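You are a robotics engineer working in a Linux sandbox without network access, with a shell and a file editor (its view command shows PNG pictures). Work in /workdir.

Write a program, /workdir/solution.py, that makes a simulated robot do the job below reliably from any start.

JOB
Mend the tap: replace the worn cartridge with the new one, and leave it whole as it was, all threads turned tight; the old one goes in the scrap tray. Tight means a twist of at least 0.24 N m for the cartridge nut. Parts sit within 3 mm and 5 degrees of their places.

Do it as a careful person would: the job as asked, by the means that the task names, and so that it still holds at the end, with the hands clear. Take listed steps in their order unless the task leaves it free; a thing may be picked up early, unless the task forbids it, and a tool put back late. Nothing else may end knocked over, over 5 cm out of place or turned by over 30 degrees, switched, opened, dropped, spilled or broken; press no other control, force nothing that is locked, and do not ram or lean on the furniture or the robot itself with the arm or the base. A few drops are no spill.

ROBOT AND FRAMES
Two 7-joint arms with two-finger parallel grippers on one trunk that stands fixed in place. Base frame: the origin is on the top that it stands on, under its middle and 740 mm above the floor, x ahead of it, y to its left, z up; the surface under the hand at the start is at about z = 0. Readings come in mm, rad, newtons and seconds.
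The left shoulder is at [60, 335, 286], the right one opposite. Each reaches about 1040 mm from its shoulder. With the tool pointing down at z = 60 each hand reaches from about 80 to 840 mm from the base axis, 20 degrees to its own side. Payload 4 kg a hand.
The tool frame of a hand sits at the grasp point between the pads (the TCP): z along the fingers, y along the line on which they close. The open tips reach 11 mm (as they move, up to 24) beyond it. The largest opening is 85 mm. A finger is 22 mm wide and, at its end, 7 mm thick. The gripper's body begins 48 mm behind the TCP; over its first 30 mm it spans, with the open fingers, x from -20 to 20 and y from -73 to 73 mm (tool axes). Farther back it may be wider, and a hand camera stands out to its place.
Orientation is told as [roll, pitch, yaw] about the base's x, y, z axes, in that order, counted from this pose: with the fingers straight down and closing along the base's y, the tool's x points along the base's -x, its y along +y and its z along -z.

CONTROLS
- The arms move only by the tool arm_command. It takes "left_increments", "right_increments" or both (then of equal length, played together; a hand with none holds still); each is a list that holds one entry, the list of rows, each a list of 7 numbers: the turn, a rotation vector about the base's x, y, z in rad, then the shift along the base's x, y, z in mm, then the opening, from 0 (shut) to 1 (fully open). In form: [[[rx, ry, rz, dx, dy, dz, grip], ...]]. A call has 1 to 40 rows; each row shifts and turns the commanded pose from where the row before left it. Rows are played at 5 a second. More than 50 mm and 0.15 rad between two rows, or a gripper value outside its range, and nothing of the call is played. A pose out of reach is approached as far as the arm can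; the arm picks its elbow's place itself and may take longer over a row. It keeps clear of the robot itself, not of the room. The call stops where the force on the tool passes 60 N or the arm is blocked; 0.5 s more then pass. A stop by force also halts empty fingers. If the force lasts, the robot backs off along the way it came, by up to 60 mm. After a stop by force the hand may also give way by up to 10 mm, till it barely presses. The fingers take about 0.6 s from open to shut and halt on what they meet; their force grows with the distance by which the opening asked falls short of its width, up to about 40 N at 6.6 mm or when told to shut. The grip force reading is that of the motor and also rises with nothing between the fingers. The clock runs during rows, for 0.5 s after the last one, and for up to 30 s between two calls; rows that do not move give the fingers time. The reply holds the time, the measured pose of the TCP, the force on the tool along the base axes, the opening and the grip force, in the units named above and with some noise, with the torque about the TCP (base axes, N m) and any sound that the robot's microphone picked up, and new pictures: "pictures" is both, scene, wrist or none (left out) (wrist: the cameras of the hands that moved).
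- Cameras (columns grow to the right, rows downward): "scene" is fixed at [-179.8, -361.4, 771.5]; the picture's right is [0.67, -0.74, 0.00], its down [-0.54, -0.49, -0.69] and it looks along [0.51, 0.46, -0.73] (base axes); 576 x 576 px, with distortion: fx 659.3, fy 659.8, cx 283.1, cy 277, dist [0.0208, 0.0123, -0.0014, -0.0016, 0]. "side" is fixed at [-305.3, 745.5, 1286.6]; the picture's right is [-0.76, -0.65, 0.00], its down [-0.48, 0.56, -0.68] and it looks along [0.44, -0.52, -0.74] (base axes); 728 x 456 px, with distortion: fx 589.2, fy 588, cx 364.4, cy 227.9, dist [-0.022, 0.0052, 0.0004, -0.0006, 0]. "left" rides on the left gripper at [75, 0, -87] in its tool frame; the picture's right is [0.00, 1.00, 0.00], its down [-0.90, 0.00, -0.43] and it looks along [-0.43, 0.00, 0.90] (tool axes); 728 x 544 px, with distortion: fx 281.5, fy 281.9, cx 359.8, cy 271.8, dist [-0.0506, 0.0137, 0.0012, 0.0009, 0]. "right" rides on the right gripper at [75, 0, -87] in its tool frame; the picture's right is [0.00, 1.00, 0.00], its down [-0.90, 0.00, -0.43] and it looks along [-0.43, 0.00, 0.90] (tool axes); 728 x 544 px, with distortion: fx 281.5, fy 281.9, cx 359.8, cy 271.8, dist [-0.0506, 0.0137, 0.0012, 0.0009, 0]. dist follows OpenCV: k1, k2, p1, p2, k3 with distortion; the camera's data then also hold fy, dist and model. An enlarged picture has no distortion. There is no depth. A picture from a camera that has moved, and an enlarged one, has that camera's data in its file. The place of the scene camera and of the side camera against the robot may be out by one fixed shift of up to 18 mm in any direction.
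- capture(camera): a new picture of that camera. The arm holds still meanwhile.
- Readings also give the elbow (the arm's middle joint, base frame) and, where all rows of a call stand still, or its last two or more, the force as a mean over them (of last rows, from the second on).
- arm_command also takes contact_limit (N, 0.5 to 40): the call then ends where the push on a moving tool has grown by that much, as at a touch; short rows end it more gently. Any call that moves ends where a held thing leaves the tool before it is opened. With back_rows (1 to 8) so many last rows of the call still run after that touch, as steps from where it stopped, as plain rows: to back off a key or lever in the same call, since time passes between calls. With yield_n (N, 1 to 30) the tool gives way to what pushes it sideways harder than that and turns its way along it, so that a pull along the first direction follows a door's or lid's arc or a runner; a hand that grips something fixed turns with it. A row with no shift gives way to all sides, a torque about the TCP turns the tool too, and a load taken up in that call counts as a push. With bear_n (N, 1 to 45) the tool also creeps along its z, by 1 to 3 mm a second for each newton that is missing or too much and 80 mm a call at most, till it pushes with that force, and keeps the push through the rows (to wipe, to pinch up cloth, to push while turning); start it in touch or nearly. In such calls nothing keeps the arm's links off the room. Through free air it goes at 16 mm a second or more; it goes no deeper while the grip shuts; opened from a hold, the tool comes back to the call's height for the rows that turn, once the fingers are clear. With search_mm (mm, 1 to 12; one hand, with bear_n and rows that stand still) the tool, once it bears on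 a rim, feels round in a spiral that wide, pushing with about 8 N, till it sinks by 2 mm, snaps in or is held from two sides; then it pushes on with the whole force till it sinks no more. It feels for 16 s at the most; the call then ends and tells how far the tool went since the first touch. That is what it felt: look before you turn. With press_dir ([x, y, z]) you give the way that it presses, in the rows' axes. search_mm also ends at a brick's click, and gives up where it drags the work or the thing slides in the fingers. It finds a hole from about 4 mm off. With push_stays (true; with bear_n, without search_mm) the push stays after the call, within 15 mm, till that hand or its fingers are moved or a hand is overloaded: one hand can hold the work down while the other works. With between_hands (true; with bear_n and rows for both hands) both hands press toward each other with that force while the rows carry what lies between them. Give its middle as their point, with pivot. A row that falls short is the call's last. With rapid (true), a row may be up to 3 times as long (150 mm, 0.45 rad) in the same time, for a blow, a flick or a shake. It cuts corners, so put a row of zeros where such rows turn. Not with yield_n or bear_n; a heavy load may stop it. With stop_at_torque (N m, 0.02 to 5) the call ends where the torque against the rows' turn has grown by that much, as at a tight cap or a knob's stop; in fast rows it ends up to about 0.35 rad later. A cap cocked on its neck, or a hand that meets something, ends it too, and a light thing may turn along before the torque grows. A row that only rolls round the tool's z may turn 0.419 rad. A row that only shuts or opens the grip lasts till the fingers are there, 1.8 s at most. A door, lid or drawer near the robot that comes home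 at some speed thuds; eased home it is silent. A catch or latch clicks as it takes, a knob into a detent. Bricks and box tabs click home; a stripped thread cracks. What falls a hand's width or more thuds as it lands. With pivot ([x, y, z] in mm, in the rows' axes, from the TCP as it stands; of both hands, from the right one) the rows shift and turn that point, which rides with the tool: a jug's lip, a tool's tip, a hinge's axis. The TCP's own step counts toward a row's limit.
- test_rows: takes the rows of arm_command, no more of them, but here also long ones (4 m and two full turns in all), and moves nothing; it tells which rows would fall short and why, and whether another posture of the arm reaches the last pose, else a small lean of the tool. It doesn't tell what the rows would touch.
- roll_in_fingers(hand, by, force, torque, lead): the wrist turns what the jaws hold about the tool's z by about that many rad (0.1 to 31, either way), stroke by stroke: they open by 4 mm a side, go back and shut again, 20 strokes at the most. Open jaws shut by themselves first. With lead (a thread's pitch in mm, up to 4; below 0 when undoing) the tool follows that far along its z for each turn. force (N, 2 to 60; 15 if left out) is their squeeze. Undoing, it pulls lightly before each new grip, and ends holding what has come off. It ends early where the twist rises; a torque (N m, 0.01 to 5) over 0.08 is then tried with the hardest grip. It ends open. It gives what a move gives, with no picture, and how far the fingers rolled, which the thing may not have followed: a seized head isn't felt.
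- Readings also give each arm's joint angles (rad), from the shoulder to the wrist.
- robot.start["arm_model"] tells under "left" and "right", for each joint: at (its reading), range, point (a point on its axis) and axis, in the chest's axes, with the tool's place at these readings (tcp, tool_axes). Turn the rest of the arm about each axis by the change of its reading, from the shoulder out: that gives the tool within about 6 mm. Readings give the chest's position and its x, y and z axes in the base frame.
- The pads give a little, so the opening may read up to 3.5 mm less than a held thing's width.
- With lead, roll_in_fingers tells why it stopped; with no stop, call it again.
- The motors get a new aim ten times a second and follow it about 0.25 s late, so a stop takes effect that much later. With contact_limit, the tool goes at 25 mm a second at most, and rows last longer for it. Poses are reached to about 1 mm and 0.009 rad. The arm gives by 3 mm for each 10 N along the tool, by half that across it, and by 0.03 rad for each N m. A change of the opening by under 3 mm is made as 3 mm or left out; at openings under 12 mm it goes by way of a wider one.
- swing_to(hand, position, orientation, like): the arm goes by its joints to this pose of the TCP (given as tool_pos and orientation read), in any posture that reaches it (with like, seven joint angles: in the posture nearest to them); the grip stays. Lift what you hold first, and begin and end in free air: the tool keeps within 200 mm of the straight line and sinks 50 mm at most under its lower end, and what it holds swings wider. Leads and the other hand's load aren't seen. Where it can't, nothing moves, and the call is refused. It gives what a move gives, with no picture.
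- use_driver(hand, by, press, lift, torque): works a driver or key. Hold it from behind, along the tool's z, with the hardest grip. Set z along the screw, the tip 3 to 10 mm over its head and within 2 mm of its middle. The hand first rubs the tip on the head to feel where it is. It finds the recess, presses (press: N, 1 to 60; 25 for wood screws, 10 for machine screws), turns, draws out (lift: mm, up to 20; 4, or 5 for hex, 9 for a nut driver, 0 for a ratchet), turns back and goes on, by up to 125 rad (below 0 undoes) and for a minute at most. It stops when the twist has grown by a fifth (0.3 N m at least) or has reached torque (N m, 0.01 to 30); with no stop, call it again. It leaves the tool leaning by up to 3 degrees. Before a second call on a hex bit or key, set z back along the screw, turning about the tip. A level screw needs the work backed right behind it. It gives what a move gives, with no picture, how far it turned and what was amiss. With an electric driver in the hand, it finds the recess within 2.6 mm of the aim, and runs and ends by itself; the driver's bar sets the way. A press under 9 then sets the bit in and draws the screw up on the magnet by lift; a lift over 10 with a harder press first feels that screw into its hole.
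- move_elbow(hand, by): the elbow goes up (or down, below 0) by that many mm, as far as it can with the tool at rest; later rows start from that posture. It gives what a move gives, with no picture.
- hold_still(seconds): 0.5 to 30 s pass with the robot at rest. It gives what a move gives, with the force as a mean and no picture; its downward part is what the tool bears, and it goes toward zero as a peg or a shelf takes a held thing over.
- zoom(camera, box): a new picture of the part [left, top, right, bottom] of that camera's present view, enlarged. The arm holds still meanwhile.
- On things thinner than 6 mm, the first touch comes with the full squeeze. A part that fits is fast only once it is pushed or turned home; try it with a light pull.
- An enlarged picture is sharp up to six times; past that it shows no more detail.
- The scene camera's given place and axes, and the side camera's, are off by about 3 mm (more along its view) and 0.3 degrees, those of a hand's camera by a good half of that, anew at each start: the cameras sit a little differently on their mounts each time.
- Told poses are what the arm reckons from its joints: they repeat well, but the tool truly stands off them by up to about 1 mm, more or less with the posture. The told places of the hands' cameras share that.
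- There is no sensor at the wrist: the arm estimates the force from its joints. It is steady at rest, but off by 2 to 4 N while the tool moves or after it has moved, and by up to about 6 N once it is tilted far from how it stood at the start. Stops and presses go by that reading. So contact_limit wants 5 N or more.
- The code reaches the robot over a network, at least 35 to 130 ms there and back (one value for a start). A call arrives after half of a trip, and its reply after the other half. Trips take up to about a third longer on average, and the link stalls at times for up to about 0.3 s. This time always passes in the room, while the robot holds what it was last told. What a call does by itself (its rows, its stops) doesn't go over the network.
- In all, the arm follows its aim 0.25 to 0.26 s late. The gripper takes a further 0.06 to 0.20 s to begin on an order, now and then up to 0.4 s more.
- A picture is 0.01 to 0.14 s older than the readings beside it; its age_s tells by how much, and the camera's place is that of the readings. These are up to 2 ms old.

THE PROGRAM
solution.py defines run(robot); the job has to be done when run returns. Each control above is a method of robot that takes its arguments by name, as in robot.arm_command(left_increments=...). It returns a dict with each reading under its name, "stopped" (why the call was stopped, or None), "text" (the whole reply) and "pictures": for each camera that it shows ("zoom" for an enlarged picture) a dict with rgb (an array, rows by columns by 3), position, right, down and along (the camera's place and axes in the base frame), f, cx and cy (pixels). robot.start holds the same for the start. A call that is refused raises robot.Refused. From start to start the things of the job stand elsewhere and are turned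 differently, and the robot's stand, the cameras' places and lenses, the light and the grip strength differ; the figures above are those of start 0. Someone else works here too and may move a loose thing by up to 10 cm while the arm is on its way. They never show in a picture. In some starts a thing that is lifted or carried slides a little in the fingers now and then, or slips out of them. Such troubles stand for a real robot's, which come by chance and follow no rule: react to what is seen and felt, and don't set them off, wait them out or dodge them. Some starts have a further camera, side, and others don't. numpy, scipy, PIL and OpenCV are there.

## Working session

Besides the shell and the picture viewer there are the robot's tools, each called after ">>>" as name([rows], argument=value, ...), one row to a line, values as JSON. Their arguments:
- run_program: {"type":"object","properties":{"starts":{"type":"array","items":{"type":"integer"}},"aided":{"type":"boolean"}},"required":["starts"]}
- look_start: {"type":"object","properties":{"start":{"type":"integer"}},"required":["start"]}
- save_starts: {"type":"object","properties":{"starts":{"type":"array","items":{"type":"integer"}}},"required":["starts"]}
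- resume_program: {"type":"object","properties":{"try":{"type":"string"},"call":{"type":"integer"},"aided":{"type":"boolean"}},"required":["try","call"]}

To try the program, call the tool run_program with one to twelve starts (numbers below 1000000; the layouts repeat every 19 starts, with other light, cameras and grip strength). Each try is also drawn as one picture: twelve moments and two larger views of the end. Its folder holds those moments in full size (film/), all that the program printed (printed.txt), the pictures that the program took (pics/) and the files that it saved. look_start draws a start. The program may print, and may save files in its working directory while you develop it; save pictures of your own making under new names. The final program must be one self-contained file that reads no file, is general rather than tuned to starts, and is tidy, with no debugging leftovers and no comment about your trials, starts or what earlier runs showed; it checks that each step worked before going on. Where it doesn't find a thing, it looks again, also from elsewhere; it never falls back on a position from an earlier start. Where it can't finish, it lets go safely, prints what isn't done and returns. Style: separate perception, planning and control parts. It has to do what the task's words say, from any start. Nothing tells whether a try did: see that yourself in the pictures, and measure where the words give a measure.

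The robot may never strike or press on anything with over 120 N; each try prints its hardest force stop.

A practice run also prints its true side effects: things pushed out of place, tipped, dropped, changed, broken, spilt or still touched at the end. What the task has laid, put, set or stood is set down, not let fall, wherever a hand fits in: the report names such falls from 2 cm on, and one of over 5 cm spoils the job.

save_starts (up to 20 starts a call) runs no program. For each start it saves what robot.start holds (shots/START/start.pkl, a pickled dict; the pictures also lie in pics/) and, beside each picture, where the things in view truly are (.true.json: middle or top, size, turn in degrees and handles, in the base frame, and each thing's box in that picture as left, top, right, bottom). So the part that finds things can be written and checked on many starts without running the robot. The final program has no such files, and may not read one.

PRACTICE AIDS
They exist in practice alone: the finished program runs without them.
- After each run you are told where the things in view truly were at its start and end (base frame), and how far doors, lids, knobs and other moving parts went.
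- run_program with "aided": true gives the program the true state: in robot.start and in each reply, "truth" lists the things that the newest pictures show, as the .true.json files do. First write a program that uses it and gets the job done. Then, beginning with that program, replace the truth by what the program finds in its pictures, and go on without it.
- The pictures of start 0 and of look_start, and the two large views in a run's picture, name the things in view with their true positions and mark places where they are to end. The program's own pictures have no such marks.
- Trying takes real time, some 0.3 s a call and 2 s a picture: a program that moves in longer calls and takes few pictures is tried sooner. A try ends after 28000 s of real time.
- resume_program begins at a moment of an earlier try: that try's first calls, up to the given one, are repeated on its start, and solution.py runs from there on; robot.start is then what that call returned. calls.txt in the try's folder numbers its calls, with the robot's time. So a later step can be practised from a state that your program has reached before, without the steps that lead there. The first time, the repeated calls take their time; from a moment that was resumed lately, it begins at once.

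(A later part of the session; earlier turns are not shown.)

```bash
cd /workdir && ./build.sh && awk 'length>120' dev/sol.py | head; wc -l dev/sol.py; cat src/60_task.py
```

```text
2418 dev/sol.py
# ======================================================================================
# The job
# ======================================================================================

TRIES = 10
SURE = 0.35                # the support from which a fit is believed
PLAIN = 0.47               # and from which a search looks no further
NUT_TORQUES = 0.5, 0.65    # N m that end a fast and a slow stroke, well over what counts as tight
SNAP_FORCES = 22, 27, 34   # N, tried in turn to push the dome cover and the lever home
STROKE = 4 * np.pi / 3     # rad that the hand turns the nut back with one grip
ENTRY = {NEW: 38, NUT: 17.3, DOME: 14, LEVER: 11.3}   # mm over its seat where a part first meets the tap
MOST_SKEW = {NEW: 6.5, LEVER: 2.3}   # degrees; the cartridge's pegs keep it nearer than its dots can show
STANDS_PROUD = {NEW: 2.5, NUT: 7.5, DOME: 5, LEVER: 6}  # mm over its seat where it may come to rest unpushed


class Mender:
    def __init__(self, robot):
        self.robot = robot
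        self.world = World()
        self.arms = {side: Arm(robot, side) for side in ("left", "right")}
        self.work_with("right")
        self.tap = None
        self.panorama = []
        self.surveyed = {}
        self.lost = {}
        self.vain_searches = self.nut_turns = 0

    def work_with(self, side):
        self.arm = self.arms[side]
        self.idle = next(arm for arm in self.arms.values() if arm is not self.arm)
        self.planner = Planner(self.world, self.arm.reach)

    def steps(self):
        return [("find the tap, the tray and the new cartridge", self.survey),
                ("take off the lever", lambda: self.put_aside(LEVER)),
                ("take off the dome cover", lambda: self.put_aside(DOME)),
                ("unscrew the nut", lambda: self.put_aside(NUT)),
                ("put the worn cartridge in the scrap tray", self.scrap),
                ("put in the new cartridge", lambda: self.put_on(NEW)),
                ("screw the nut tight", self.fasten),
                ("push on the dome cover", lambda: self.put_on(DOME)),
                ("push on the lever", lambda: self.put_on(LEVER))]

    # ---- Getting about ----------------------------------------------------------------

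    def travel(self, goal, *onward):
        """Takes the hand to the goal, if there is a way there and to the poses that come after it."""
        if self.arm.twisted and any(map(self.take_route, self.planner.perches()[:3])):
            self.arm.straighten()
        self.arm.raise_elbow()
        return self.take_route(goal, *onward)

    def take_route(self, goal, *onward):
        """Follows the first route that the arm reaches. A goal that it doesn't get to is barred."""
        arm = self.arm
        for path in self.planner.routes(arm.pose, goal, arm.opening, arm.load):
            if arm.reaches([*path, *onward]):
                try:
                    arm.follow(path)
                except Mishap:
                    if arm.holding or not arm.load:  # else it was only the load that slipped
                        arm.reach.barred.append(goal)
                    raise
                return True
        arm.reach.barred.append(goal)
        return False

    def make_way(self, *places, gain=40):
        """Swings the idle arm away from the tap and the places, where that gains it so many mm."""
        idle, places = self.idle, [self.tap[:3, 3], *places]
        busy = np.vstack([spaced(p, self.arm.reach.shoulder, 50) for p in places] + places)
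        self.mind(idle, self.arm)
        try:
            for goal in Planner(self.world, idle.reach).restings(idle.pose, busy, gain)[:4]:
                path = idle.reach.arc(idle.pose, goal)
                if idle.reaches(path):
                    idle.follow(path)
                    break
        finally:
            self.mind(self.arm, idle)

    def mind(self, moving, still):
        """Notes where one arm stands still, for the other to keep away from it."""
        self.world.places[OTHER_HAND] = still.pose
        wrist = backed(still.pose, still.reach.hand)[:3, 3]
        moving.reach.other_arm = np.linspace(still.reach.shoulder, wrist, 8)[:, :2]

    def persist(self, step):
        """Runs the step till it ends without a mishap."""
        self.arm.reach.barred.clear()
        for _ in range(TRIES):
            try:
                if step() is not False:
                    return
            except Mishap as mishap:
                print(f"Trying again: {mishap}.")
                self.recover()
        raise Stuck(f"it did not work in {TRIES} tries")

    def recover(self):
        """Leaves the hand empty and in free air; a part that was in it is to be looked for."""
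        arm = self.arm
        for _ in range(2):
            if arm.holding:
                try:
                    arm.feel(line(arm.pose, raised(arm.pose, np.clip(230 - arm.pose[2, 3], 1, STAND_OFF)), 10))
                    self.park(self.planner.parking(arm.load.part, self.tap))
                    return
                except Mishap as mishap:
                    print(f"Could not set it aside: {mishap}.")
        self.lower_load()
        if arm.load:
            self.lost[arm.load.part] = carry(arm.pose @ arm.load.pose, arm.load.part.pivot)
        arm.let_go(max(arm.opening + 8, 30))
        arm.feel(line(arm.pose, backed(arm.pose, np.clip(260 - arm.pose[2, 3], 1, STAND_OFF))))

    def lower_load(self):
        """Lowers what the hand holds till it rests on something."""
        arm = self.arm
        if arm.holding:
            drop = carry(arm.pose @ arm.load.pose, arm.load.part.skin)[:, 2].min()
            with contextlib.suppress(Mishap):
                arm.feel(line(arm.pose, raised(arm.pose, -drop), 3), contact_limit=7)

    # ---- Survey -----------------------------------------------------------------------

    def survey(self):
        views = [arm.first_view for arm in self.arms.values()]
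        for view in views:
            self.world.table.add(view)
        self.persist(lambda: self.find_tap(views))
        picture = self.robot.start["pictures"]["scene"]
        tray = find_box(TRAY, "red", [*views, View(picture, pose(), white_balance(picture))], [])
        places = [self.tap[:3, 3], *blue_spots(views)[:1]]
        if tray is not None:
            places.append(tray[:3, 3])
            self.world.table.leave_out(TRAY, tray)
        self.work_with(choose_side(self.robot.start, places))
        self.persist(lambda: self.rest_idle_arm(places))
        self.persist(self.circle_the_tap)
        self.place_tap(self.panorama)
        fixtures = {BLOCK: find_box(BLOCK, "wood", self.panorama, self.world.others()),
                    LEAFLET: find_leaflet(self.tap, self.panorama, self.world.others())}
        self.world.places.update({shape: T for shape, T in fixtures.items() if T is not None})
        self.persist(lambda: self.find_tray(list(self.panorama)))
        for shape, T in self.world.others(OTHER_HAND):
            self.world.table.leave_out(shape, T)
        self.surveyed, self.lost[NEW] = dict(self.world.places), None
        self.persist(lambda: self.search(NEW))
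        self.surveyed[NEW] = self.world.places[NEW]
        self.world.table.leave_out(NEW, self.world.places[NEW])

    def find_tap(self, views):
        self.tap = self.explore(views, find_tap, "tap")
        self.place_tap(views)

    def find_tray(self, views):
        self.world.places[TRAY] = self.explore(
            views, lambda views: find_box(TRAY, "red", views, self.world.others()), "scrap tray")

    def place_tap(self, views):
        self.world.places.update({SLAB: self.tap, BODY: self.tap})
        self.world.places.update({part: self.seat(part) for part in (WORN, NUT, DOME, LEVER)})
        self.world.places[SPOUT] = find_spout(self.tap, views)
        self.world.table.leave_out(SLAB, self.tap)

    def seat(self, part):
        return raised(self.tap, part.seat)

    def explore(self, views, find, name):
        """Adds views from new places over the table till `find` gives something."""
        for _ in range(10):
            found = find(views)
            if found is not None:
                return found
            goal = self.planner.lookout([view.hand for view in views])
            if goal is None:
                break
            if self.travel(goal):
                views.append(self.arm.look())
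                self.world.table.add(views[-1])
        raise Stuck(f"the {name} is nowhere to be seen")

    def map_round(self, T):
        for goal in self.planner.viewpoints(T[:3, 3] * (1, 1, 0), 270, 4):
            if self.travel(goal):
                self.world.table.add(self.arm.look())

    def rest_idle_arm(self, places):
        """Draws the idle arm in toward its shoulder and swings it away from the work as far as it sees room."""
        idle = self.idle
        idle.straighten()
        radius, azimuth, _, yaw = idle.reach.polar(idle.pose)[:4]
        idle.follow(idle.reach.arc(idle.pose, idle.reach.from_polar([min(radius, 280), azimuth, 440, yaw, 0, 0, 0])))
        for _ in range(4):
            self.world.table.add(idle.look())
            self.make_way(*places, gain=5)

    def circle_the_tap(self):
        """Turns the hand over the tap, high for the lie of the table and low for the lever's
        dots, which tell how the camera sits on the hand and just where the tap's axis is."""
        arm, sightings, panorama = self.arm, [], []
        dots = carry(self.seat(LEVER), LEVER.dots.mean(0))
        arm.go(raised(arm.pose, max(1, 350 - arm.pose[2, 3])), 30)
        arm.straighten()
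        first = np.sign(arm.reach.posture(arm.pose)[3])
        tour = [(330, roll) for roll in (2.4, 1.2, 0, -1.2, -2.4)] + [(225, roll) for roll in (-2.3, -0.8, 0.8, 2.3)]
        for z, roll in tour:
            goal = arm.reach.over(np.r_[dots[:2], z], first * roll)
            while np.isinf(arm.reach.strain(goal)) and goal[2, 3] > 230:
                goal = raised(goal, -10)
            if not panorama:
                arm.follow(arm.reach.arc(arm.pose, raised(goal, 20)))
            arm.follow(arm.reach.arc(arm.pose, goal))
            if z > 300:
                panorama.append(arm.look())
                self.world.table.add(panorama[-1])
            view = arm.look_at(dots, 25)
            sightings += [(view, pixels) for pixels, T in dot_pairs(view) if apart(T, self.seat(LEVER))[0] < 15][:1]
        if len(sightings) < 6:
            raise Mishap("the lever's dots don't show")
        arm.slant, axis, misfit = calibrate(sightings)
        if misfit > 0.6:
            raise Mishap("the views of the lever's dots disagree")
        for view in panorama:
            view.place(view.told @ arm.slant)
        slab = refine(SLAB, self.tap, panorama, self.world.others(SLAB), STANDING, np.eye(3), 5)
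        self.tap, self.panorama = upright(np.r_[axis, 0], yaw_of(slab.pose)), panorama

    # ---- Finding a part ---------------------------------------------------------------

    def look_at(self, part, T):
        return self.arm.look_at(carry(T, part.middle), part.radius + 10)

    def lose(self, part, why):
        self.lost[part] = carry(self.world.places.pop(part), part.pivot)
        raise Mishap(why)

    def sight(self, part, standing=True):
        """Fits the part where it is believed to be, from where the hand is; else it is lost."""
        T, others = self.world.places[part], self.world.others(part)
        views = [self.look_at(part, T)]
        fit = (locate_standing if standing and tilt_of(T) < 1e-3 else locate_near)(part, T, views, others)
        if fit.support < SURE:
            self.lose(part, f"the {part.name} is not where it was")
        return nearest_alike(part, fit.pose, T)

    def search(self, part):
        """Looks for a lost part till it is plainly seen, or else takes the best of what was seen."""
        self.arm.jaws(WIDEST)
        best = NO_FIT
        for fit in self.candidates(part, self.lost[part]):
            best = max(best, fit, key=lambda fit: fit.support)
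            if best.support >= PLAIN:
                break
        if best.support < SURE:
            self.vain_searches += 1
            raise (Mishap if self.vain_searches < 3 else Stuck)(f"the {part.name} was not found")
        self.world.places[part] = self.world.at_rest(part, best.pose)
        del self.lost[part]

    def candidates(self, part, last):
        """Fits of a part that was last at the given point, at one likely spot after the other."""
        if last is not None and norm(last[:2] - self.tap[:2, 3]) < 30 and last[2] > 85:
            yield self.examine(part, self.seat(part)[:3, 3] + part.pivot, part.seat + np.arange(0, 42, 3.0))
        tried = []
        for spot in self.likely_spots(part, last):
            if all(norm(spot[:2] - other[:2]) > 12 for other in tried):
                tried.append(spot)
                levels = self.world.levels_near(spot)
                yield self.examine(part, np.r_[spot[:2], levels[-1] + 15], levels)

    def likely_spots(self, part, last):
        """Where the part was last; then what has changed since the survey, as seen from the places
        of the survey and at last from others."""
        if last is None:
            yield from blue_spots(self.panorama)[:2]
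        elif last[2] < 70:
            yield last
        known = [(shape, T) for shape, T in (*self.world.others(), *self.surveyed.items())
                 if isinstance(shape, Part) and shape is not part or shape in (BODY, SPOUT)]
        pairs = []
        for least, views in ((0.1, self.panorama[::2]), (0.04, self.panorama[1::2])):
            pairs += [(before, self.arm.look()) for before in views if self.travel(before.hand)]
            latest = [now for _, now in pairs]
            moved, places = self.moved_tray(latest), self.world.resting_places(self.tap[:3, 3])
            yield from blue_spots(latest)[:1] if part is NEW else []
            yield from changed_spots(pairs, known + moved, places, least)
        visited = [view.hand for view in self.panorama]
        for _ in range(4):
            visited.append(self.planner.lookout(visited))
            if visited[-1] is None:
                break
            if self.travel(visited[-1]):
                now = self.arm.look()
                before = min(self.panorama, key=lambda view: norm(view.eye - now.eye))
                yield from changed_spots([(before, now)], self.world.others(), places, 0.12)[:2]

    def moved_tray(self, views):
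        """Notes where the views show the tray; lists its walls if they have moved since the survey."""
        T, before = find_box(TRAY, "red", views, self.world.others(TRAY)), self.surveyed[TRAY]
        if T is None or apart(T, before)[0] < 3 and abs(wrap(yaw_of(T) - yaw_of(before), np.pi)) < 0.04:
            return []
        self.world.places[TRAY] = T
        return [(TRAY_WALLS, T)]

    def examine(self, part, spot, levels):
< truncated lines 310-356 >
...      return None

    def take_hold(self, part, grasp):
        """Shuts the fingers on the part ahead. None if it has moved and needs a new plan."""
        arm = self.arm
        believed = self.world.places[part]
        arm.jaws(grasp.width + grasp.gap)
        T = self.world.places[part] = self.world.at_rest(part, self.sight(part))
        distance, angle = apart(T, believed)
        cramped = np.isinf(self.planner.tightness(part, T, grasp._replace(reserve=grasp.reserve - 2)))
        if distance > 5 or angle > 0.15 or cramped:
            return None
        hand = T @ grasp.pose
        arm.go(backed(hand, 32))
        try:
            arm.go(hand, 5, contact_limit=9)
        except Mishap:
            self.lose(part, f"the fingers met something on their way round the {part.name}")
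        arm.settle(hand)
        arm.jaws(0)
        if not -7 < arm.opening - grasp.width < 2.5:
            self.lose(part, f"the fingers did not close on the {part.name} as they should")
        held = inverse(arm.pose) @ T
        return Load(part, shifted(held, -EY * carry(held, part.pivot)[1]))

    def pick(self, part, grasp):
        """Takes the part and lifts it clear; tells False if it had moved and needs a new plan."""
        arm = self.arm
        load = self.take_hold(part, grasp)
        if not load:
            return False
        if part is NUT and self.sits_level(NUT):
            self.unscrew(grasp.width)
        del self.world.places[part]
        arm.load, hand = load, arm.pose
        out = self.planner.way_out(hand, arm.opening, load)
        path = line(hand, raised(hand, STAND_OFF) if out is None else out, 3)
        arm.follow(path[:5] + path[-1:4:-3][::-1])
        self.check_load()
        return True

    def grip_nut_anew(self, width, way):
        """Moves the grip on by whole flats, so that the wrist can then turn a full stroke that way."""
        arm = self.arm
        hand = arm.pose
        back = way * FLATS[1] * np.floor((way * arm.reach.posture(hand)[3] + 2.5) / FLATS[1])
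        arm.jaws(width + JAW_GAP)
        arm.roll(-back)
        arm.raise_elbow()
        arm.settle(hand_down(np.r_[self.tap[:2, 3], hand[2, 3]], yaw_of(hand) - back))
        arm.jaws(0)

    def screw_down(self, width):
        """Turns the held nut on, stroke by stroke; tells whether it came to stand against the full twist."""
        arm = self.arm
        for _ in range(9):
            for angle, pitch, pace, torque in zip((STROKE, 0.4), (THREAD_PITCH, 0), (0.15, 0.04), NUT_TORQUES):
                self.grip_nut_anew(width, -1)
                roll = arm.reach.posture(arm.pose)[3]
                stop = arm.roll(-angle, pitch, pace, stop_at_torque=torque)
                self.nut_turns += (roll - arm.reach.posture(arm.pose)[3]) / (2 * np.pi)
                if not stop:
                    break
            else:
                return True
        return False

    def unscrew(self, width):
        """Turns the held nut back, stroke by stroke, till a light pull takes it off its thread."""
        arm = self.arm
        for _ in range(9):
            self.grip_nut_anew(width, 1)
            hand, lead = arm.pose, THREAD_PITCH * STROKE / (2 * np.pi)
            arm.feel([raised(hand, 1)])
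            if arm.roll(STROKE, THREAD_PITCH):
                raise Mishap("the nut does not turn")
            low = arm.pose[2, 3]
            if not arm.feel(line(arm.pose, raised(arm.pose, 7), 1.5), contact_limit=9) and arm.pose[2, 3] > low + 4.5:
                return
            arm.feel([raised(arm.pose, hand[2, 3] + lead - arm.pose[2, 3])])
        raise Mishap("the nut does not come off its thread")

    def placing(self, targets):
        """The best of the targets for the load as it is held, or None."""
        load = self.arm.load
        placing = self.planner.placing(load.part, Grasp(inverse(load.pose), self.arm.opening, 0.3), targets)
        return placing and placing[1]

    def head_for(self, targets, height):
        """Carries the load to stand off from the best target that there is a way to; gives that target."""
        arm = self.arm
        for _ in range(2 * TRIES):
            target = self.placing(targets())
            if target is None:
                break
            if apart(arm.pose @ arm.load.pose, raised(target, height))[0] < 20:
                return target
            hand = target @ inverse(arm.load.pose)
            if self.travel(backed(hand, STAND_OFF), hand) and self.check_load():
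                if targets != self.planner.scrapping or self.check_tray():
                    return target
        raise Mishap(f"the {arm.load.part.name} can't be put there as it is held")

    def bring_over(self, targets, height):
        """Carries the load to so many mm over the best of the targets, and gives that target."""
        arm = self.arm
        for _ in range(5):
            target = self.head_for(targets, height)
            over = raised(target, height)
            arm.go(over @ inverse(arm.load.pose), 5, contact_limit=12)
            self.check_load()
            distance, angle = apart(arm.pose @ arm.load.pose, over)
            if distance < 2 and angle < 0.06:
                arm.settle(over @ inverse(arm.load.pose))
                return target
        raise Mishap(f"the {arm.load.part.name} keeps sliding in the fingers")

    def lower_to(self, target, force=6):
        """Lowers the load gently till it rests; gives how far over the target that is."""
        arm = self.arm
        arm.feel(line(arm.pose, raised(target, -2) @ inverse(arm.load.pose), 2), contact_limit=force)
        return (arm.pose @ arm.load.pose)[2, 3] - target[2, 3]

    def lower_into(self, seats):
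        """Lowers the load into one of its seats, afresh where it catches; gives the pose it rests in."""
        arm, part = self.arm, self.arm.load.part
        for force in (6, 8, 9):
            target = self.bring_over(seats, ENTRY[part] + 8)
            proud = self.lower_to(target, force)
            if proud >= STANDS_PROUD[part]:  # a chamfer's sideways nudge stops the hand, too
                proud = self.lower_to(raised(arm.pose @ arm.load.pose, -proud), force)
            if proud < STANDS_PROUD[part]:
                return raised(target, proud if part is NUT else 0)
            arm.go(raised(arm.pose, ENTRY[part] + 8 - proud), 4)
        raise Mishap(f"the {part.name} stopped {proud:.1f} mm short of its seat")

    def release(self, T):
        self.world.places[self.arm.load.part] = T
        self.arm.let_go(self.arm.opening + JAW_GAP)
        self.arm.go(backed(self.arm.pose, STAND_OFF))

    def set_down(self, targets):
        """Puts the load on the best of the targets; if it has to go there tipped, it is to be looked for."""
        part = self.arm.load.part
        target = self.bring_over(targets, 12)
        if self.lower_to(target) > 3:
            raise Mishap(f"the {part.name} met something on its way down")
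        if tilt_of(target) > 0.05:
            self.release(target)
            self.lost[part] = carry(self.world.places.pop(part), part.pivot)
        else:
            level = max(z for z in self.world.levels_near(target[:3, 3]) if z < target[2, 3] + 1)
            self.release(raised(target, level - target[2, 3]))
            self.world.places[part] = self.sight(part)

    def park(self, spots):
        self.set_down(lambda: spots)

    def fetch(self, part, targets, pitch=np.pi):
        """Picks the part up so that it can go to one of the targets. Where one grasp can't do
        that, it stands the part on the table instead, and tells False."""
        if part in self.lost:
            self.search(part)
        self.make_way(*(self.world.places[thing][:3, 3] for thing in ((part, TRAY) if part is WORN else (part,))))
        grasp = self.approach(part, targets(), pitch)
        if grasp:
            return self.pick(part, grasp)
        if on_its_side(part, self.world.places[part]) and self.stroke(part, self.planner.topplings(part)):
            return False
        spots = self.planner.parking(part, self.tap)
        if spots and tilt_of(self.world.places[part]) > 2:  # to turn it over, the hand needs room to lie down
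            self.map_round(spots[0].pose)
            spots = self.planner.parking(part, self.tap)
        grasp = self.approach(part, spots)
        if grasp is None:
            self.make_room(part, spots)
        elif self.pick(part, grasp):
            self.park(spots)
        return False

    def make_room(self, part, spots):
        """For a part that can't be taken where it lies: maps the table round it more fully, and
        if that shows no way either, drags the part into the open."""
        T = self.world.places[part]
        self.map_round(T)
        self.world.table.leave_out(part, T)
        if not self.approach(part, spots) and not self.stroke(part, self.planner.drags(part, spots)):
            raise Stuck(f"there is no way to take hold of the {part.name}")

    def stroke(self, part, strokes):
        """Draws the part along in the first of the strokes that there is a way to; tells whether there was one."""
        arm = self.arm
        for hand, shift in () if self.on_tap(part) else strokes:
            arm.jaws(DRAG_OPENING)
            if self.travel(backed(hand, STAND_OFF), hand, shifted(hand, shift)):
                self.lost[part] = carry(shifted(self.world.places.pop(part), shift), part.pivot)
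                arm.go(backed(hand, 10))
                arm.feel(line(arm.pose, hand, 2) + line(hand, raised(hand, -12), 2), contact_limit=7)
                arm.drag(shift)
                arm.go(backed(arm.pose, STAND_OFF))
                return True
        return False

    # ---- The steps --------------------------------------------------------------------

    def put_aside(self, part):
        def step():
            if part in self.lost:
                self.search(part)
            if not self.on_tap(part):
                return True
            if self.fetch(part, lambda: self.planner.parking(part, self.tap), 0.01):
                self.park(self.planner.parking(part, self.tap))
            return False

        self.persist(step)

    def scrap(self):
        def step():
            if WORN in self.lost:
                self.search(WORN)
            in_tray = carry(inverse(self.world.places[TRAY]) @ self.world.places[WORN], WORN.middle)
            if np.all(np.abs(in_tray) < (55, 40, 45)):
                return True
            if self.fetch(WORN, self.planner.scrapping):
                self.set_down(self.planner.scrapping)
            return False

        self.persist(step)

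    def put_on(self, part):
        def seats():
            turns = np.arange(0, 2 * np.pi, np.pi / 6) if part in (NUT, DOME) else [0]
            return [Target(self.seat(part) @ upright((0, 0, 0), a), 0.5 * (a > 0)) for a in turns]

        def step():
            if not self.fetch(part, seats, 0.3):
                return False
            self.arm.snapped = False
            T = self.lower_into(seats)
            if part is LEVER:
                self.arm.press(SNAP_FORCES[0])
            self.release(T)
            if part in (DOME, LEVER):
                self.snap_home(part)
            self.check_seated(part)

        self.persist(step)

    def snap_home(self, part):
        """Pushes on the part's top with both fingertips till it is heard to snap."""
        arm = self.arm
        for force in SNAP_FORCES:
            if arm.snapped:
                return
            top = raised(self.seat(part), part.solids[0].rims[:, 1].max() + tip_reach(22))
            hand = min((top @ hand_down((0, 0, 0), a) for a in (0, np.pi)), key=arm.reach.strain)
            arm.jaws(22)
            if self.travel(raised(hand, 40), hand):
                arm.go(raised(hand, STANDS_PROUD[part] + 2))
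                arm.feel(line(arm.pose, hand, 1.5), contact_limit=6)
                arm.press(force)
                arm.feel(line(arm.pose, raised(hand, 20)))
                arm.go(raised(hand, STAND_OFF))
        if not arm.snapped:
            raise Mishap(f"the {part.name} has not snapped home")

    def check_seated(self, part):
        """Sees that the part sits in the tap, and the right way round. What has snapped home is level."""
        self.arm.jaws(max(self.arm.opening, 60))
        T = self.world.places[part] = self.sight(part, standing=part in (DOME, LEVER))
        askew = abs(wrap(yaw_of(T) - yaw_of(self.tap))) > np.radians(MOST_SKEW.get(part, 180))
        if askew or not self.sits_level(part):
            raise Mishap(f"the {part.name} is not in its seat")
        if part is not NUT:
            self.world.places[part] = self.seat(part)

    def fasten(self):
        def step():
            if NUT in self.lost:
                self.search(NUT)
            if not self.sits_level(NUT):
                self.put_on(NUT)
                self.nut_turns = 0
            grasp = self.approach(NUT, [Target(self.world.places[NUT])], 0.01)
            if not grasp or not self.take_hold(NUT, grasp):
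                return False
            tight = self.screw_down(grasp.width)
            self.arm.let_go(grasp.width + JAW_GAP)
            self.arm.go(backed(self.arm.pose, STAND_OFF))
            if tight and self.nut_turns > THREAD_TURNS - 0.5:
                self.world.places[NUT] = self.seat(NUT)
                return True
            print("Trying again: the nut has not run down its whole thread.")
            self.put_aside(NUT)
            return False

        self.persist(step)

    def sits_level(self, part):
        off = inverse(self.seat(part)) @ self.world.places[part]
        return tilt_of(off) < 0.075 and norm(off[:2, 3]) < 3 and -5 < off[2, 3] < STANDS_PROUD[part]

    def on_tap(self, part):
        T = self.world.places[part]
        return norm(T[:2, 3] - self.tap[:2, 3]) < 45 and T[2, 3] > 70

    def stand_clear(self):
        if self.arm.load:
            self.recover()
        self.arm.feel(line(self.arm.pose, raised(self.arm.pose, max(1, 300 - self.arm.pose[2, 3]))))


def nearest_alike(part, T, like):
    """Of the poses in which the part is the same as at T, the one nearest to `like`."""
    if part.dots is not None:
        return T
    spin = yaw_of(inverse(T) @ like)
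    return T @ upright((0, 0, 0), spin - wrap(spin, part.period) if part.period else spin)


def run(robot):
    mender = Mender(robot)
    steps = mender.steps()
    for done, (name, step) in enumerate(steps):
        try:
            step()
        except Exception as trouble:  # whatever it is, the hand has to let go and stand clear
            print(f"Could not {name}: {trouble}.")
            print("Not done: " + "; ".join(name for name, _ in steps[done:]) + ".")
            break
    else:
        print("The tap is mended.")
    try:
        mender.stand_clear()
    except Mishap as mishap:
        print(f"Could not draw the hand clear: {mishap}.")
```

```bash
cd /workdir && ./build.sh final && wc -l solution.py && grep -n -i "debug\|pickle\|open(\|truth\|start [0-9]" solution.py | head; cp solution.py dev/final_067.py; sed -n 305,360p src/60_task.py; cat dev/mc2.py
```

```text
2418 solution.py
        return [(TRAY_WALLS, T)]

    def examine(self, part, spot, levels):
        """Looks at a spot from several sides, and fits the part to what lies there."""
        views = []
        self.make_way(spot)
        for goal in self.planner.viewpoints(spot, 130, 3):
            if self.travel(goal):
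                views.append(self.arm.look_at(spot, part.radius + 28))
        fit = locate_anyhow(part, spot, levels, views, self.world.others(part)) if len(views) > 1 else NO_FIT
        if fit.support < SURE or fit.pose[2, 3] < 80 and self.world.overlaps(part, fit.pose):
            return NO_FIT
        return fit if has_its_colour(part, fit.pose, views) else NO_FIT

    def check_load(self):
        """Sees how the part sits in the fingers now; tells whether that is as before."""
        arm = self.arm
        part, before = arm.load
        view = self.look_at(part, arm.pose @ before)
        fit = locate_held(part, view.hand @ before, view)
        if fit.support < SURE:
            raise Mishap(f"it does not show how the {part.name} sits in the fingers")
        arm.load = Load(part, nearest_alike(part, inverse(view.hand) @ fit.pose, before))
        return alike(before, arm.load.pose, 2.5, 0.06)

    def check_tray(self):
        """Sees from over the tray whether it is still there, and else finds it anew."""
        arm = self.arm
        T, others = self.world.places.pop(TRAY), self.world.others(TRAY)
        others.append((arm.load.part, arm.pose @ arm.load.pose))
        fit = locate(TRAY, [T], lattice(ticks_within(6, 3), ticks_within(6, 3), [0]), [arm.look()], others, STANDING, 3)
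        if fit.support > 0.25 and apart(fit.pose, T)[0] < 6:
            self.world.places[TRAY] = T
            return True
        arm.go(raised(arm.pose, 280 - arm.pose[2, 3]))
        self.find_tray([arm.look()])
        return False

    # ---- Handling a part --------------------------------------------------------------

    def approach(self, part, targets, pitch=np.pi):
        """Goes to stand off from the best grasp that takes the part to one of the targets; gives that grasp."""
        for _ in range(TRIES):
            grasp = self.planner.grasp(part, self.world.places[part], targets, pitch)
            if grasp is None:
                break
            hand = self.world.places[part] @ grasp.pose
            if self.travel(backed(hand, STAND_OFF), hand):
                return grasp
        return None

    def take_hold(self, part, grasp):
        """Shuts the fingers on the part ahead. None if it has moved and needs a new plan."""
        arm = self.arm
        believed = self.world.places[part]
        arm.jaws(grasp.width + grasp.gap)
import sys; sys.path.insert(0,'/workdir/dev')
from mc import *
runs=sorted(d.split('/')[-2] for d in glob.glob('/workdir/runs/0[56]*_start*/state4.pkl'))
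runs=[r for r in runs if r[:3] in ('052','053','061','062','064')]
def ok(r,path):
    return all(r.posture(T)[0]<733 and r.posture(T)[2]<2.06 and abs(r.posture(T)[3])<2.9 for T in path)
def route(m,a,b,w=85,load=None):
    for k,p in enumerate(m.planner.routes(a,b,w,load)):
        if ok(m.arm.reach,p): return k
    return None
def job(run):
    rng=np.random.default_rng(len(run)+int(run.split('start')[1])); m=state(run,4); m.work_with(m.arm.side); m.mind(m.arm,m.idle)
    out=[]
    for part in (NEW,NUT,DOME,LEVER):
      T0=m.world.places.get(part)
      if T0 is None: continue
      for k in range(int(sys.argv[1]) if part is NEW else 1):
        m.world.places[part]=T0; T=sample_case(m,(part,90 if tilt_of(T0)>1 else 0,'moved'),rng); m.arm.reach.barred=[]
        if T is None: continue
        del m.world.places[part]
        spot=carry(T,part.pivot)*(1,1,0)+15*EZ; at=m.panorama[-1].hand; n=0; ks=[]
        for g in m.planner.viewpoints(spot,130,3):
            k=route(m,at,g); ks.append(k)
            if k is not None: at=g; n+=1
        back=route(m,at,m.panorama[0].hand)
        m.world.places[part]=T; keep=m.arm.reading
        how,g=attempt(m,part)
        r=round(norm(spot[:2]-m.arm.reach.shoulder[:2]))
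        if n<2 or back is None or how=='NONE': print(run,part.name,spot.round(),'r',r,ks,back,how,flush=True)
        out.append((n,back is None,how))
      m.world.places[part]=m.seat(part)
    return out
if __name__=='__main__':
    with Pool(2) as p: R=sum(p.map(job,runs,1),[])
    print(len(runs),collections.Counter(R))
```

>>> run_program(starts=[147,148,149,150,151,152,153])

```text
start 147: the program ran to its end; ended at 502 s after 324 calls; force stops 0; side effects: none; picture: runs/067_start147/film.png
truly, at the start (base frame, mm): new cartridge middle [465.0, -266.0, 34.0], turned 57.0 degrees; dome cover middle [354.0, -184.0, 134.0], turned -45.0 degrees; tap lever middle [331.0, -206.0, 160.0], turned -45.0 degrees; scrap top [241.0, -477.0, 4.0], turned -41.0 degrees; leaflet middle [413.0, 130.0, 133.0], turned -49.0 degrees
truly, at the end (base frame, mm): new cartridge middle [354.0, -184.0, 121.0], turned -42.0 degrees; dome cover middle [354.0, -184.0, 134.0], turned -46.0 degrees; tap lever middle [331.0, -206.0, 160.0], turned -45.0 degrees; worn cartridge middle [260.0, -497.0, 38.0], turned -174.0 degrees; scrap top [241.0, -477.0, 4.0], turned -41.0 degrees; leaflet middle [413.0, 130.0, 133.0], turned -49.0 degrees; scrap tray middle [241.0, -477.0, 15.0], turned -41.0 degrees
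The tap is mended.

start 148: the program ran to its end; ended at 576 s after 372 calls; force stops 0; side effects: none; picture: runs/067_start148/film.png
truly, at the start (base frame, mm): new cartridge middle [230.0, -42.0, 34.0], turned 134.0 degrees; dome cover middle [320.0, 120.0, 134.0], turned -90.0 degrees; tap lever middle [289.0, 120.0, 160.0], turned -90.0 degrees; scrap top [112.0, -113.0, 4.0], turned -75.0 degrees; leaflet middle [581.0, 312.0, 133.0], turned -93.0 degrees
truly, at the end (base frame, mm): new cartridge middle [320.0, 120.0, 121.0], turned -88.0 degrees; cartridge nut middle [320.0, 120.0, 130.0], turned -121.0 degrees; dome cover middle [320.0, 120.0, 134.0], turned -90.0 degrees; tap lever middle [289.0, 120.0, 160.0], turned -91.0 degrees; worn cartridge middle [114.0, -114.0, 38.0], turned -117.0 degrees; scrap top [112.0, -113.0, 4.0], turned -75.0 degrees; leaflet middle [581.0, 312.0, 133.0], turned -93.0 degrees; scrap tray middle [112.0, -113.0, 15.0], turned -75.0 degrees
Trying again: the fingers did not close on the new cartridge as they should.
The tap is mended.

start 149: the program ran to its end; ended at 495 s after 322 calls; force stops 0; side effects: none; picture: runs/067_start149/film.png
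truly, at the start (base frame, mm): new cartridge middle [318.0, -118.0, 34.0], turned 51.0 degrees; dome cover middle [320.0, 20.0, 134.0], turned -90.0 degrees; tap lever middle [289.0, 20.0, 160.0], turned -90.0 degrees; scrap top [89.0, -145.0, 4.0], turned -90.0 degrees; pine offcut middle [660.0, -340.0, 10.0], turned -91.0 degrees; leaflet middle [615.0, 228.0, 133.0], turned -101.0 degrees
truly, at the end (base frame, mm): new cartridge middle [320.0, 20.0, 121.0], turned -91.0 degrees; cartridge nut middle [320.0, 20.0, 130.0], turned -117.0 degrees; dome cover middle [320.0, 20.0, 134.0], turned -91.0 degrees; tap lever middle [289.0, 20.0, 160.0], turned -90.0 degrees; worn cartridge middle [89.0, -145.0, 38.0], turned -136.0 degrees; scrap top [89.0, -145.0, 4.0], turned -90.0 degrees; scrap tray middle [89.0, -145.0, 15.0], turned -90.0 degrees; leaflet middle [615.0, 228.0, 133.0], turned -101.0 degrees
The tap is mended.

start 150: the program ran to its end; ended at 621 s after 416 calls; force stops 0; side effects: none; picture: runs/067_start150/film.png
truly, at the start (base frame, mm): new cartridge middle [441.0, -120.0, 34.0], turned -93.0 degrees; dome cover middle [320.0, -80.0, 134.0], turned -90.0 degrees; tap lever middle [289.0, -80.0, 160.0], turned -90.0 degrees; scrap top [181.0, -165.0, 4.0], turned -88.0 degrees; pine offcut middle [660.0, -440.0, 10.0], turned -91.0 degrees; leaflet middle [616.0, 118.0, 133.0], turned -84.0 degrees
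truly, at the end (base frame, mm): new cartridge middle [320.0, -80.0, 121.0], turned -89.0 degrees; cartridge nut middle [320.0, -80.0, 130.0], turned 64.0 degrees; dome cover middle [320.0, -80.0, 134.0], turned -97.0 degrees; tap lever middle [289.0, -80.0, 160.0], turned -89.0 degrees; worn cartridge middle [192.0, -176.0, 38.0], turned -132.0 degrees; scrap top [181.0, -165.0, 4.0], turned -88.0 degrees; scrap tray middle [181.0, -165.0, 15.0], turned -88.0 degrees; leaflet middle [616.0, 118.0, 133.0], turned -84.0 degrees
Trying again: the dome cover has slipped out of the fingers.
Trying again: the worn cartridge has slipped out of the fingers.
Trying again: the cartridge nut has slipped out of the fingers.
The tap is mended.

start 151: the program ran to its end; ended at 494 s after 320 calls; force stops 0; side effects: none; picture: runs/067_start151/film.png
truly, at the start (base frame, mm): new cartridge middle [327.0, -347.0, 34.0], turned 169.0 degrees; dome cover middle [354.0, -184.0, 134.0], turned -45.0 degrees; tap lever middle [331.0, -206.0, 160.0], turned -45.0 degrees; scrap top [238.0, -447.0, 4.0], turned -6.0 degrees; leaflet middle [382.0, 136.0, 133.0], turned -35.0 degrees; scrap tray middle [238.0, -447.0, 15.0], turned -6.0 degrees
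truly, at the end (base frame, mm): new cartridge middle [354.0, -184.0, 121.0], turned -44.0 degrees; dome cover middle [354.0, -184.0, 134.0], turned -45.0 degrees; tap lever middle [331.0, -206.0, 160.0], turned -46.0 degrees; worn cartridge middle [238.0, -448.0, 38.0], turned -95.0 degrees; scrap top [238.0, -447.0, 4.0], turned -6.0 degrees; leaflet middle [382.0, 136.0, 133.0], turned -35.0 degrees; scrap tray middle [238.0, -447.0, 15.0], turned -6.0 degrees
The tap is mended.

start 152: the program ran to its end; ended at 467 s after 321 calls; force stops 0; side effects: none; picture: runs/067_start152/film.png
truly, at the start (base frame, mm): new cartridge middle [424.0, -115.0, 34.0], turned 140.0 degrees; dome cover middle [320.0, 20.0, 134.0], turned -90.0 degrees; tap lever middle [289.0, 20.0, 160.0], turned -90.0 degrees; scrap top [146.0, -55.0, 4.0], turned -48.0 degrees; leaflet middle [658.0, 216.0, 133.0], turned -86.0 degrees
truly, at the end (base frame, mm): new cartridge middle [320.0, 20.0, 121.0], turned -90.0 degrees; dome cover middle [320.0, 20.0, 134.0], turned -91.0 degrees; tap lever middle [289.0, 20.0, 160.0], turned -90.0 degrees; worn cartridge middle [146.0, -55.0, 38.0], turned -94.0 degrees; scrap top [146.0, -55.0, 4.0], turned -48.0 degrees; scrap tray middle [146.0, -55.0, 15.0], turned -48.0 degrees; leaflet middle [658.0, 216.0, 133.0], turned -86.0 degrees
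The tap is mended.

start 153: the program ran to its end; ended at 859 s after 426 calls; force stops 0; side effects: none; picture: runs/067_start153/film.png
truly, at the start (base frame, mm): new cartridge middle [299.0, -90.0, 34.0], turned -72.0 degrees; dome cover middle [320.0, 120.0, 134.0], turned -90.0 degrees; tap lever middle [289.0, 120.0, 160.0], turned -90.0 degrees; scrap top [179.0, 18.0, 4.0], turned -92.0 degrees
truly, at the end (base frame, mm): new cartridge middle [320.0, 120.0, 121.0], turned -91.0 degrees; dome cover middle [320.0, 120.0, 134.0], turned -91.0 degrees; tap lever middle [289.0, 120.0, 160.0], turned -91.0 degrees; worn cartridge middle [180.0, 18.0, 38.0], turned -90.0 degrees; scrap top [179.0, 18.0, 4.0], turned -92.0 degrees; scrap tray middle [179.0, 18.0, 15.0], turned -92.0 degrees; leaflet middle [585.0, 349.0, 133.0], turned -90.0 degrees
Trying again: the lever is not where it was.
The tap is mended.
```

View /workdir/runs/067_start150/film.png

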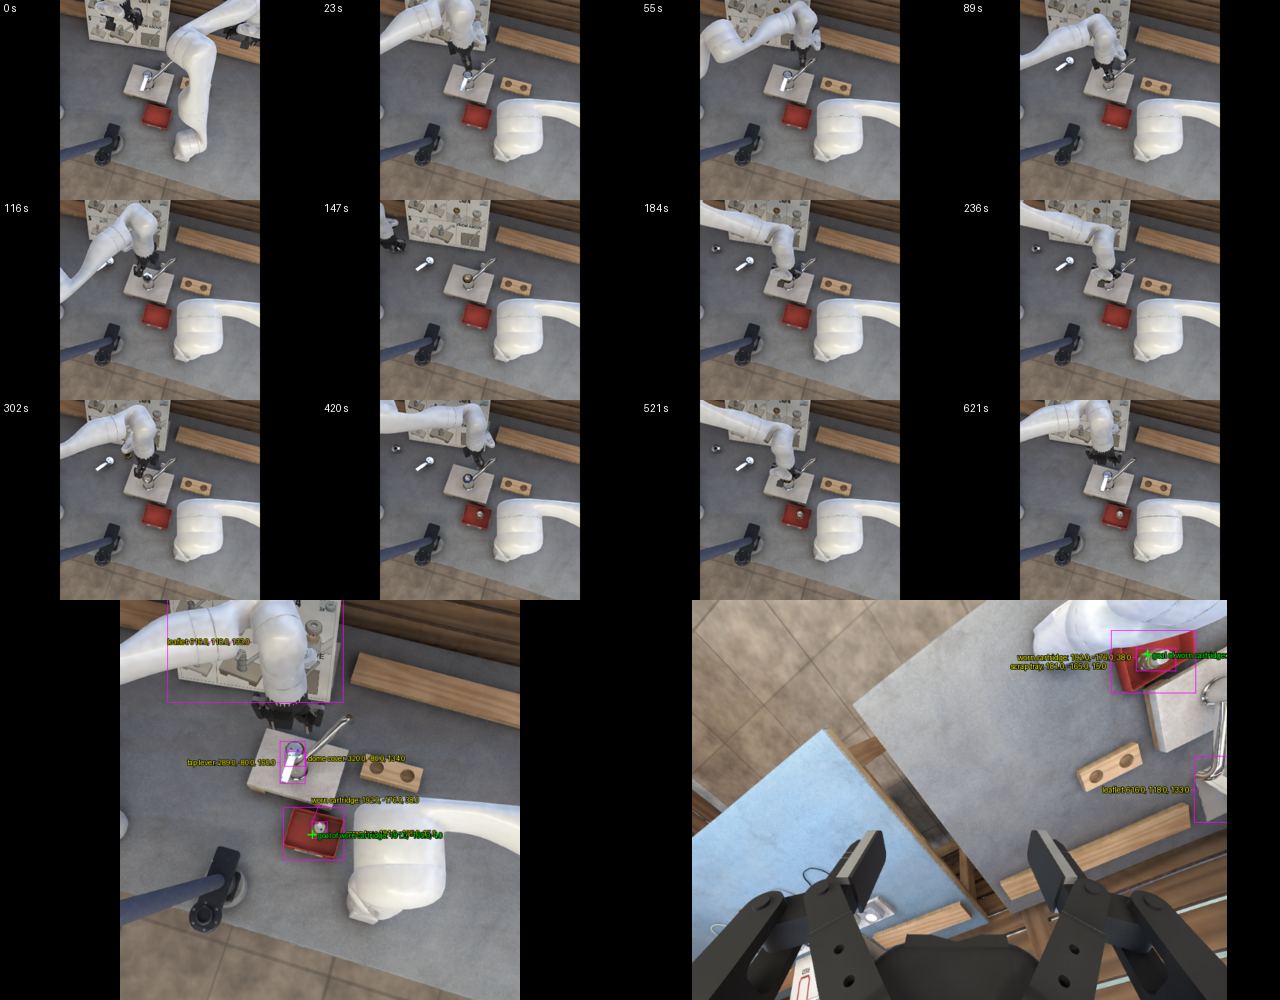

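```bash
cd /workdir; ls runs/067_start150 runs/067_start153; grep -c . runs/067_start153/calls.txt; grep -n -i "thud\|click\|crack" runs/067_start15[03]/calls.txt | head -30
```

```text
runs/067_start150:
calls.txt
film
film.png
pics
printed.txt
solution.py

runs/067_start153:
calls.txt
film
film.png
pics
printed.txt
solution.py
426
```

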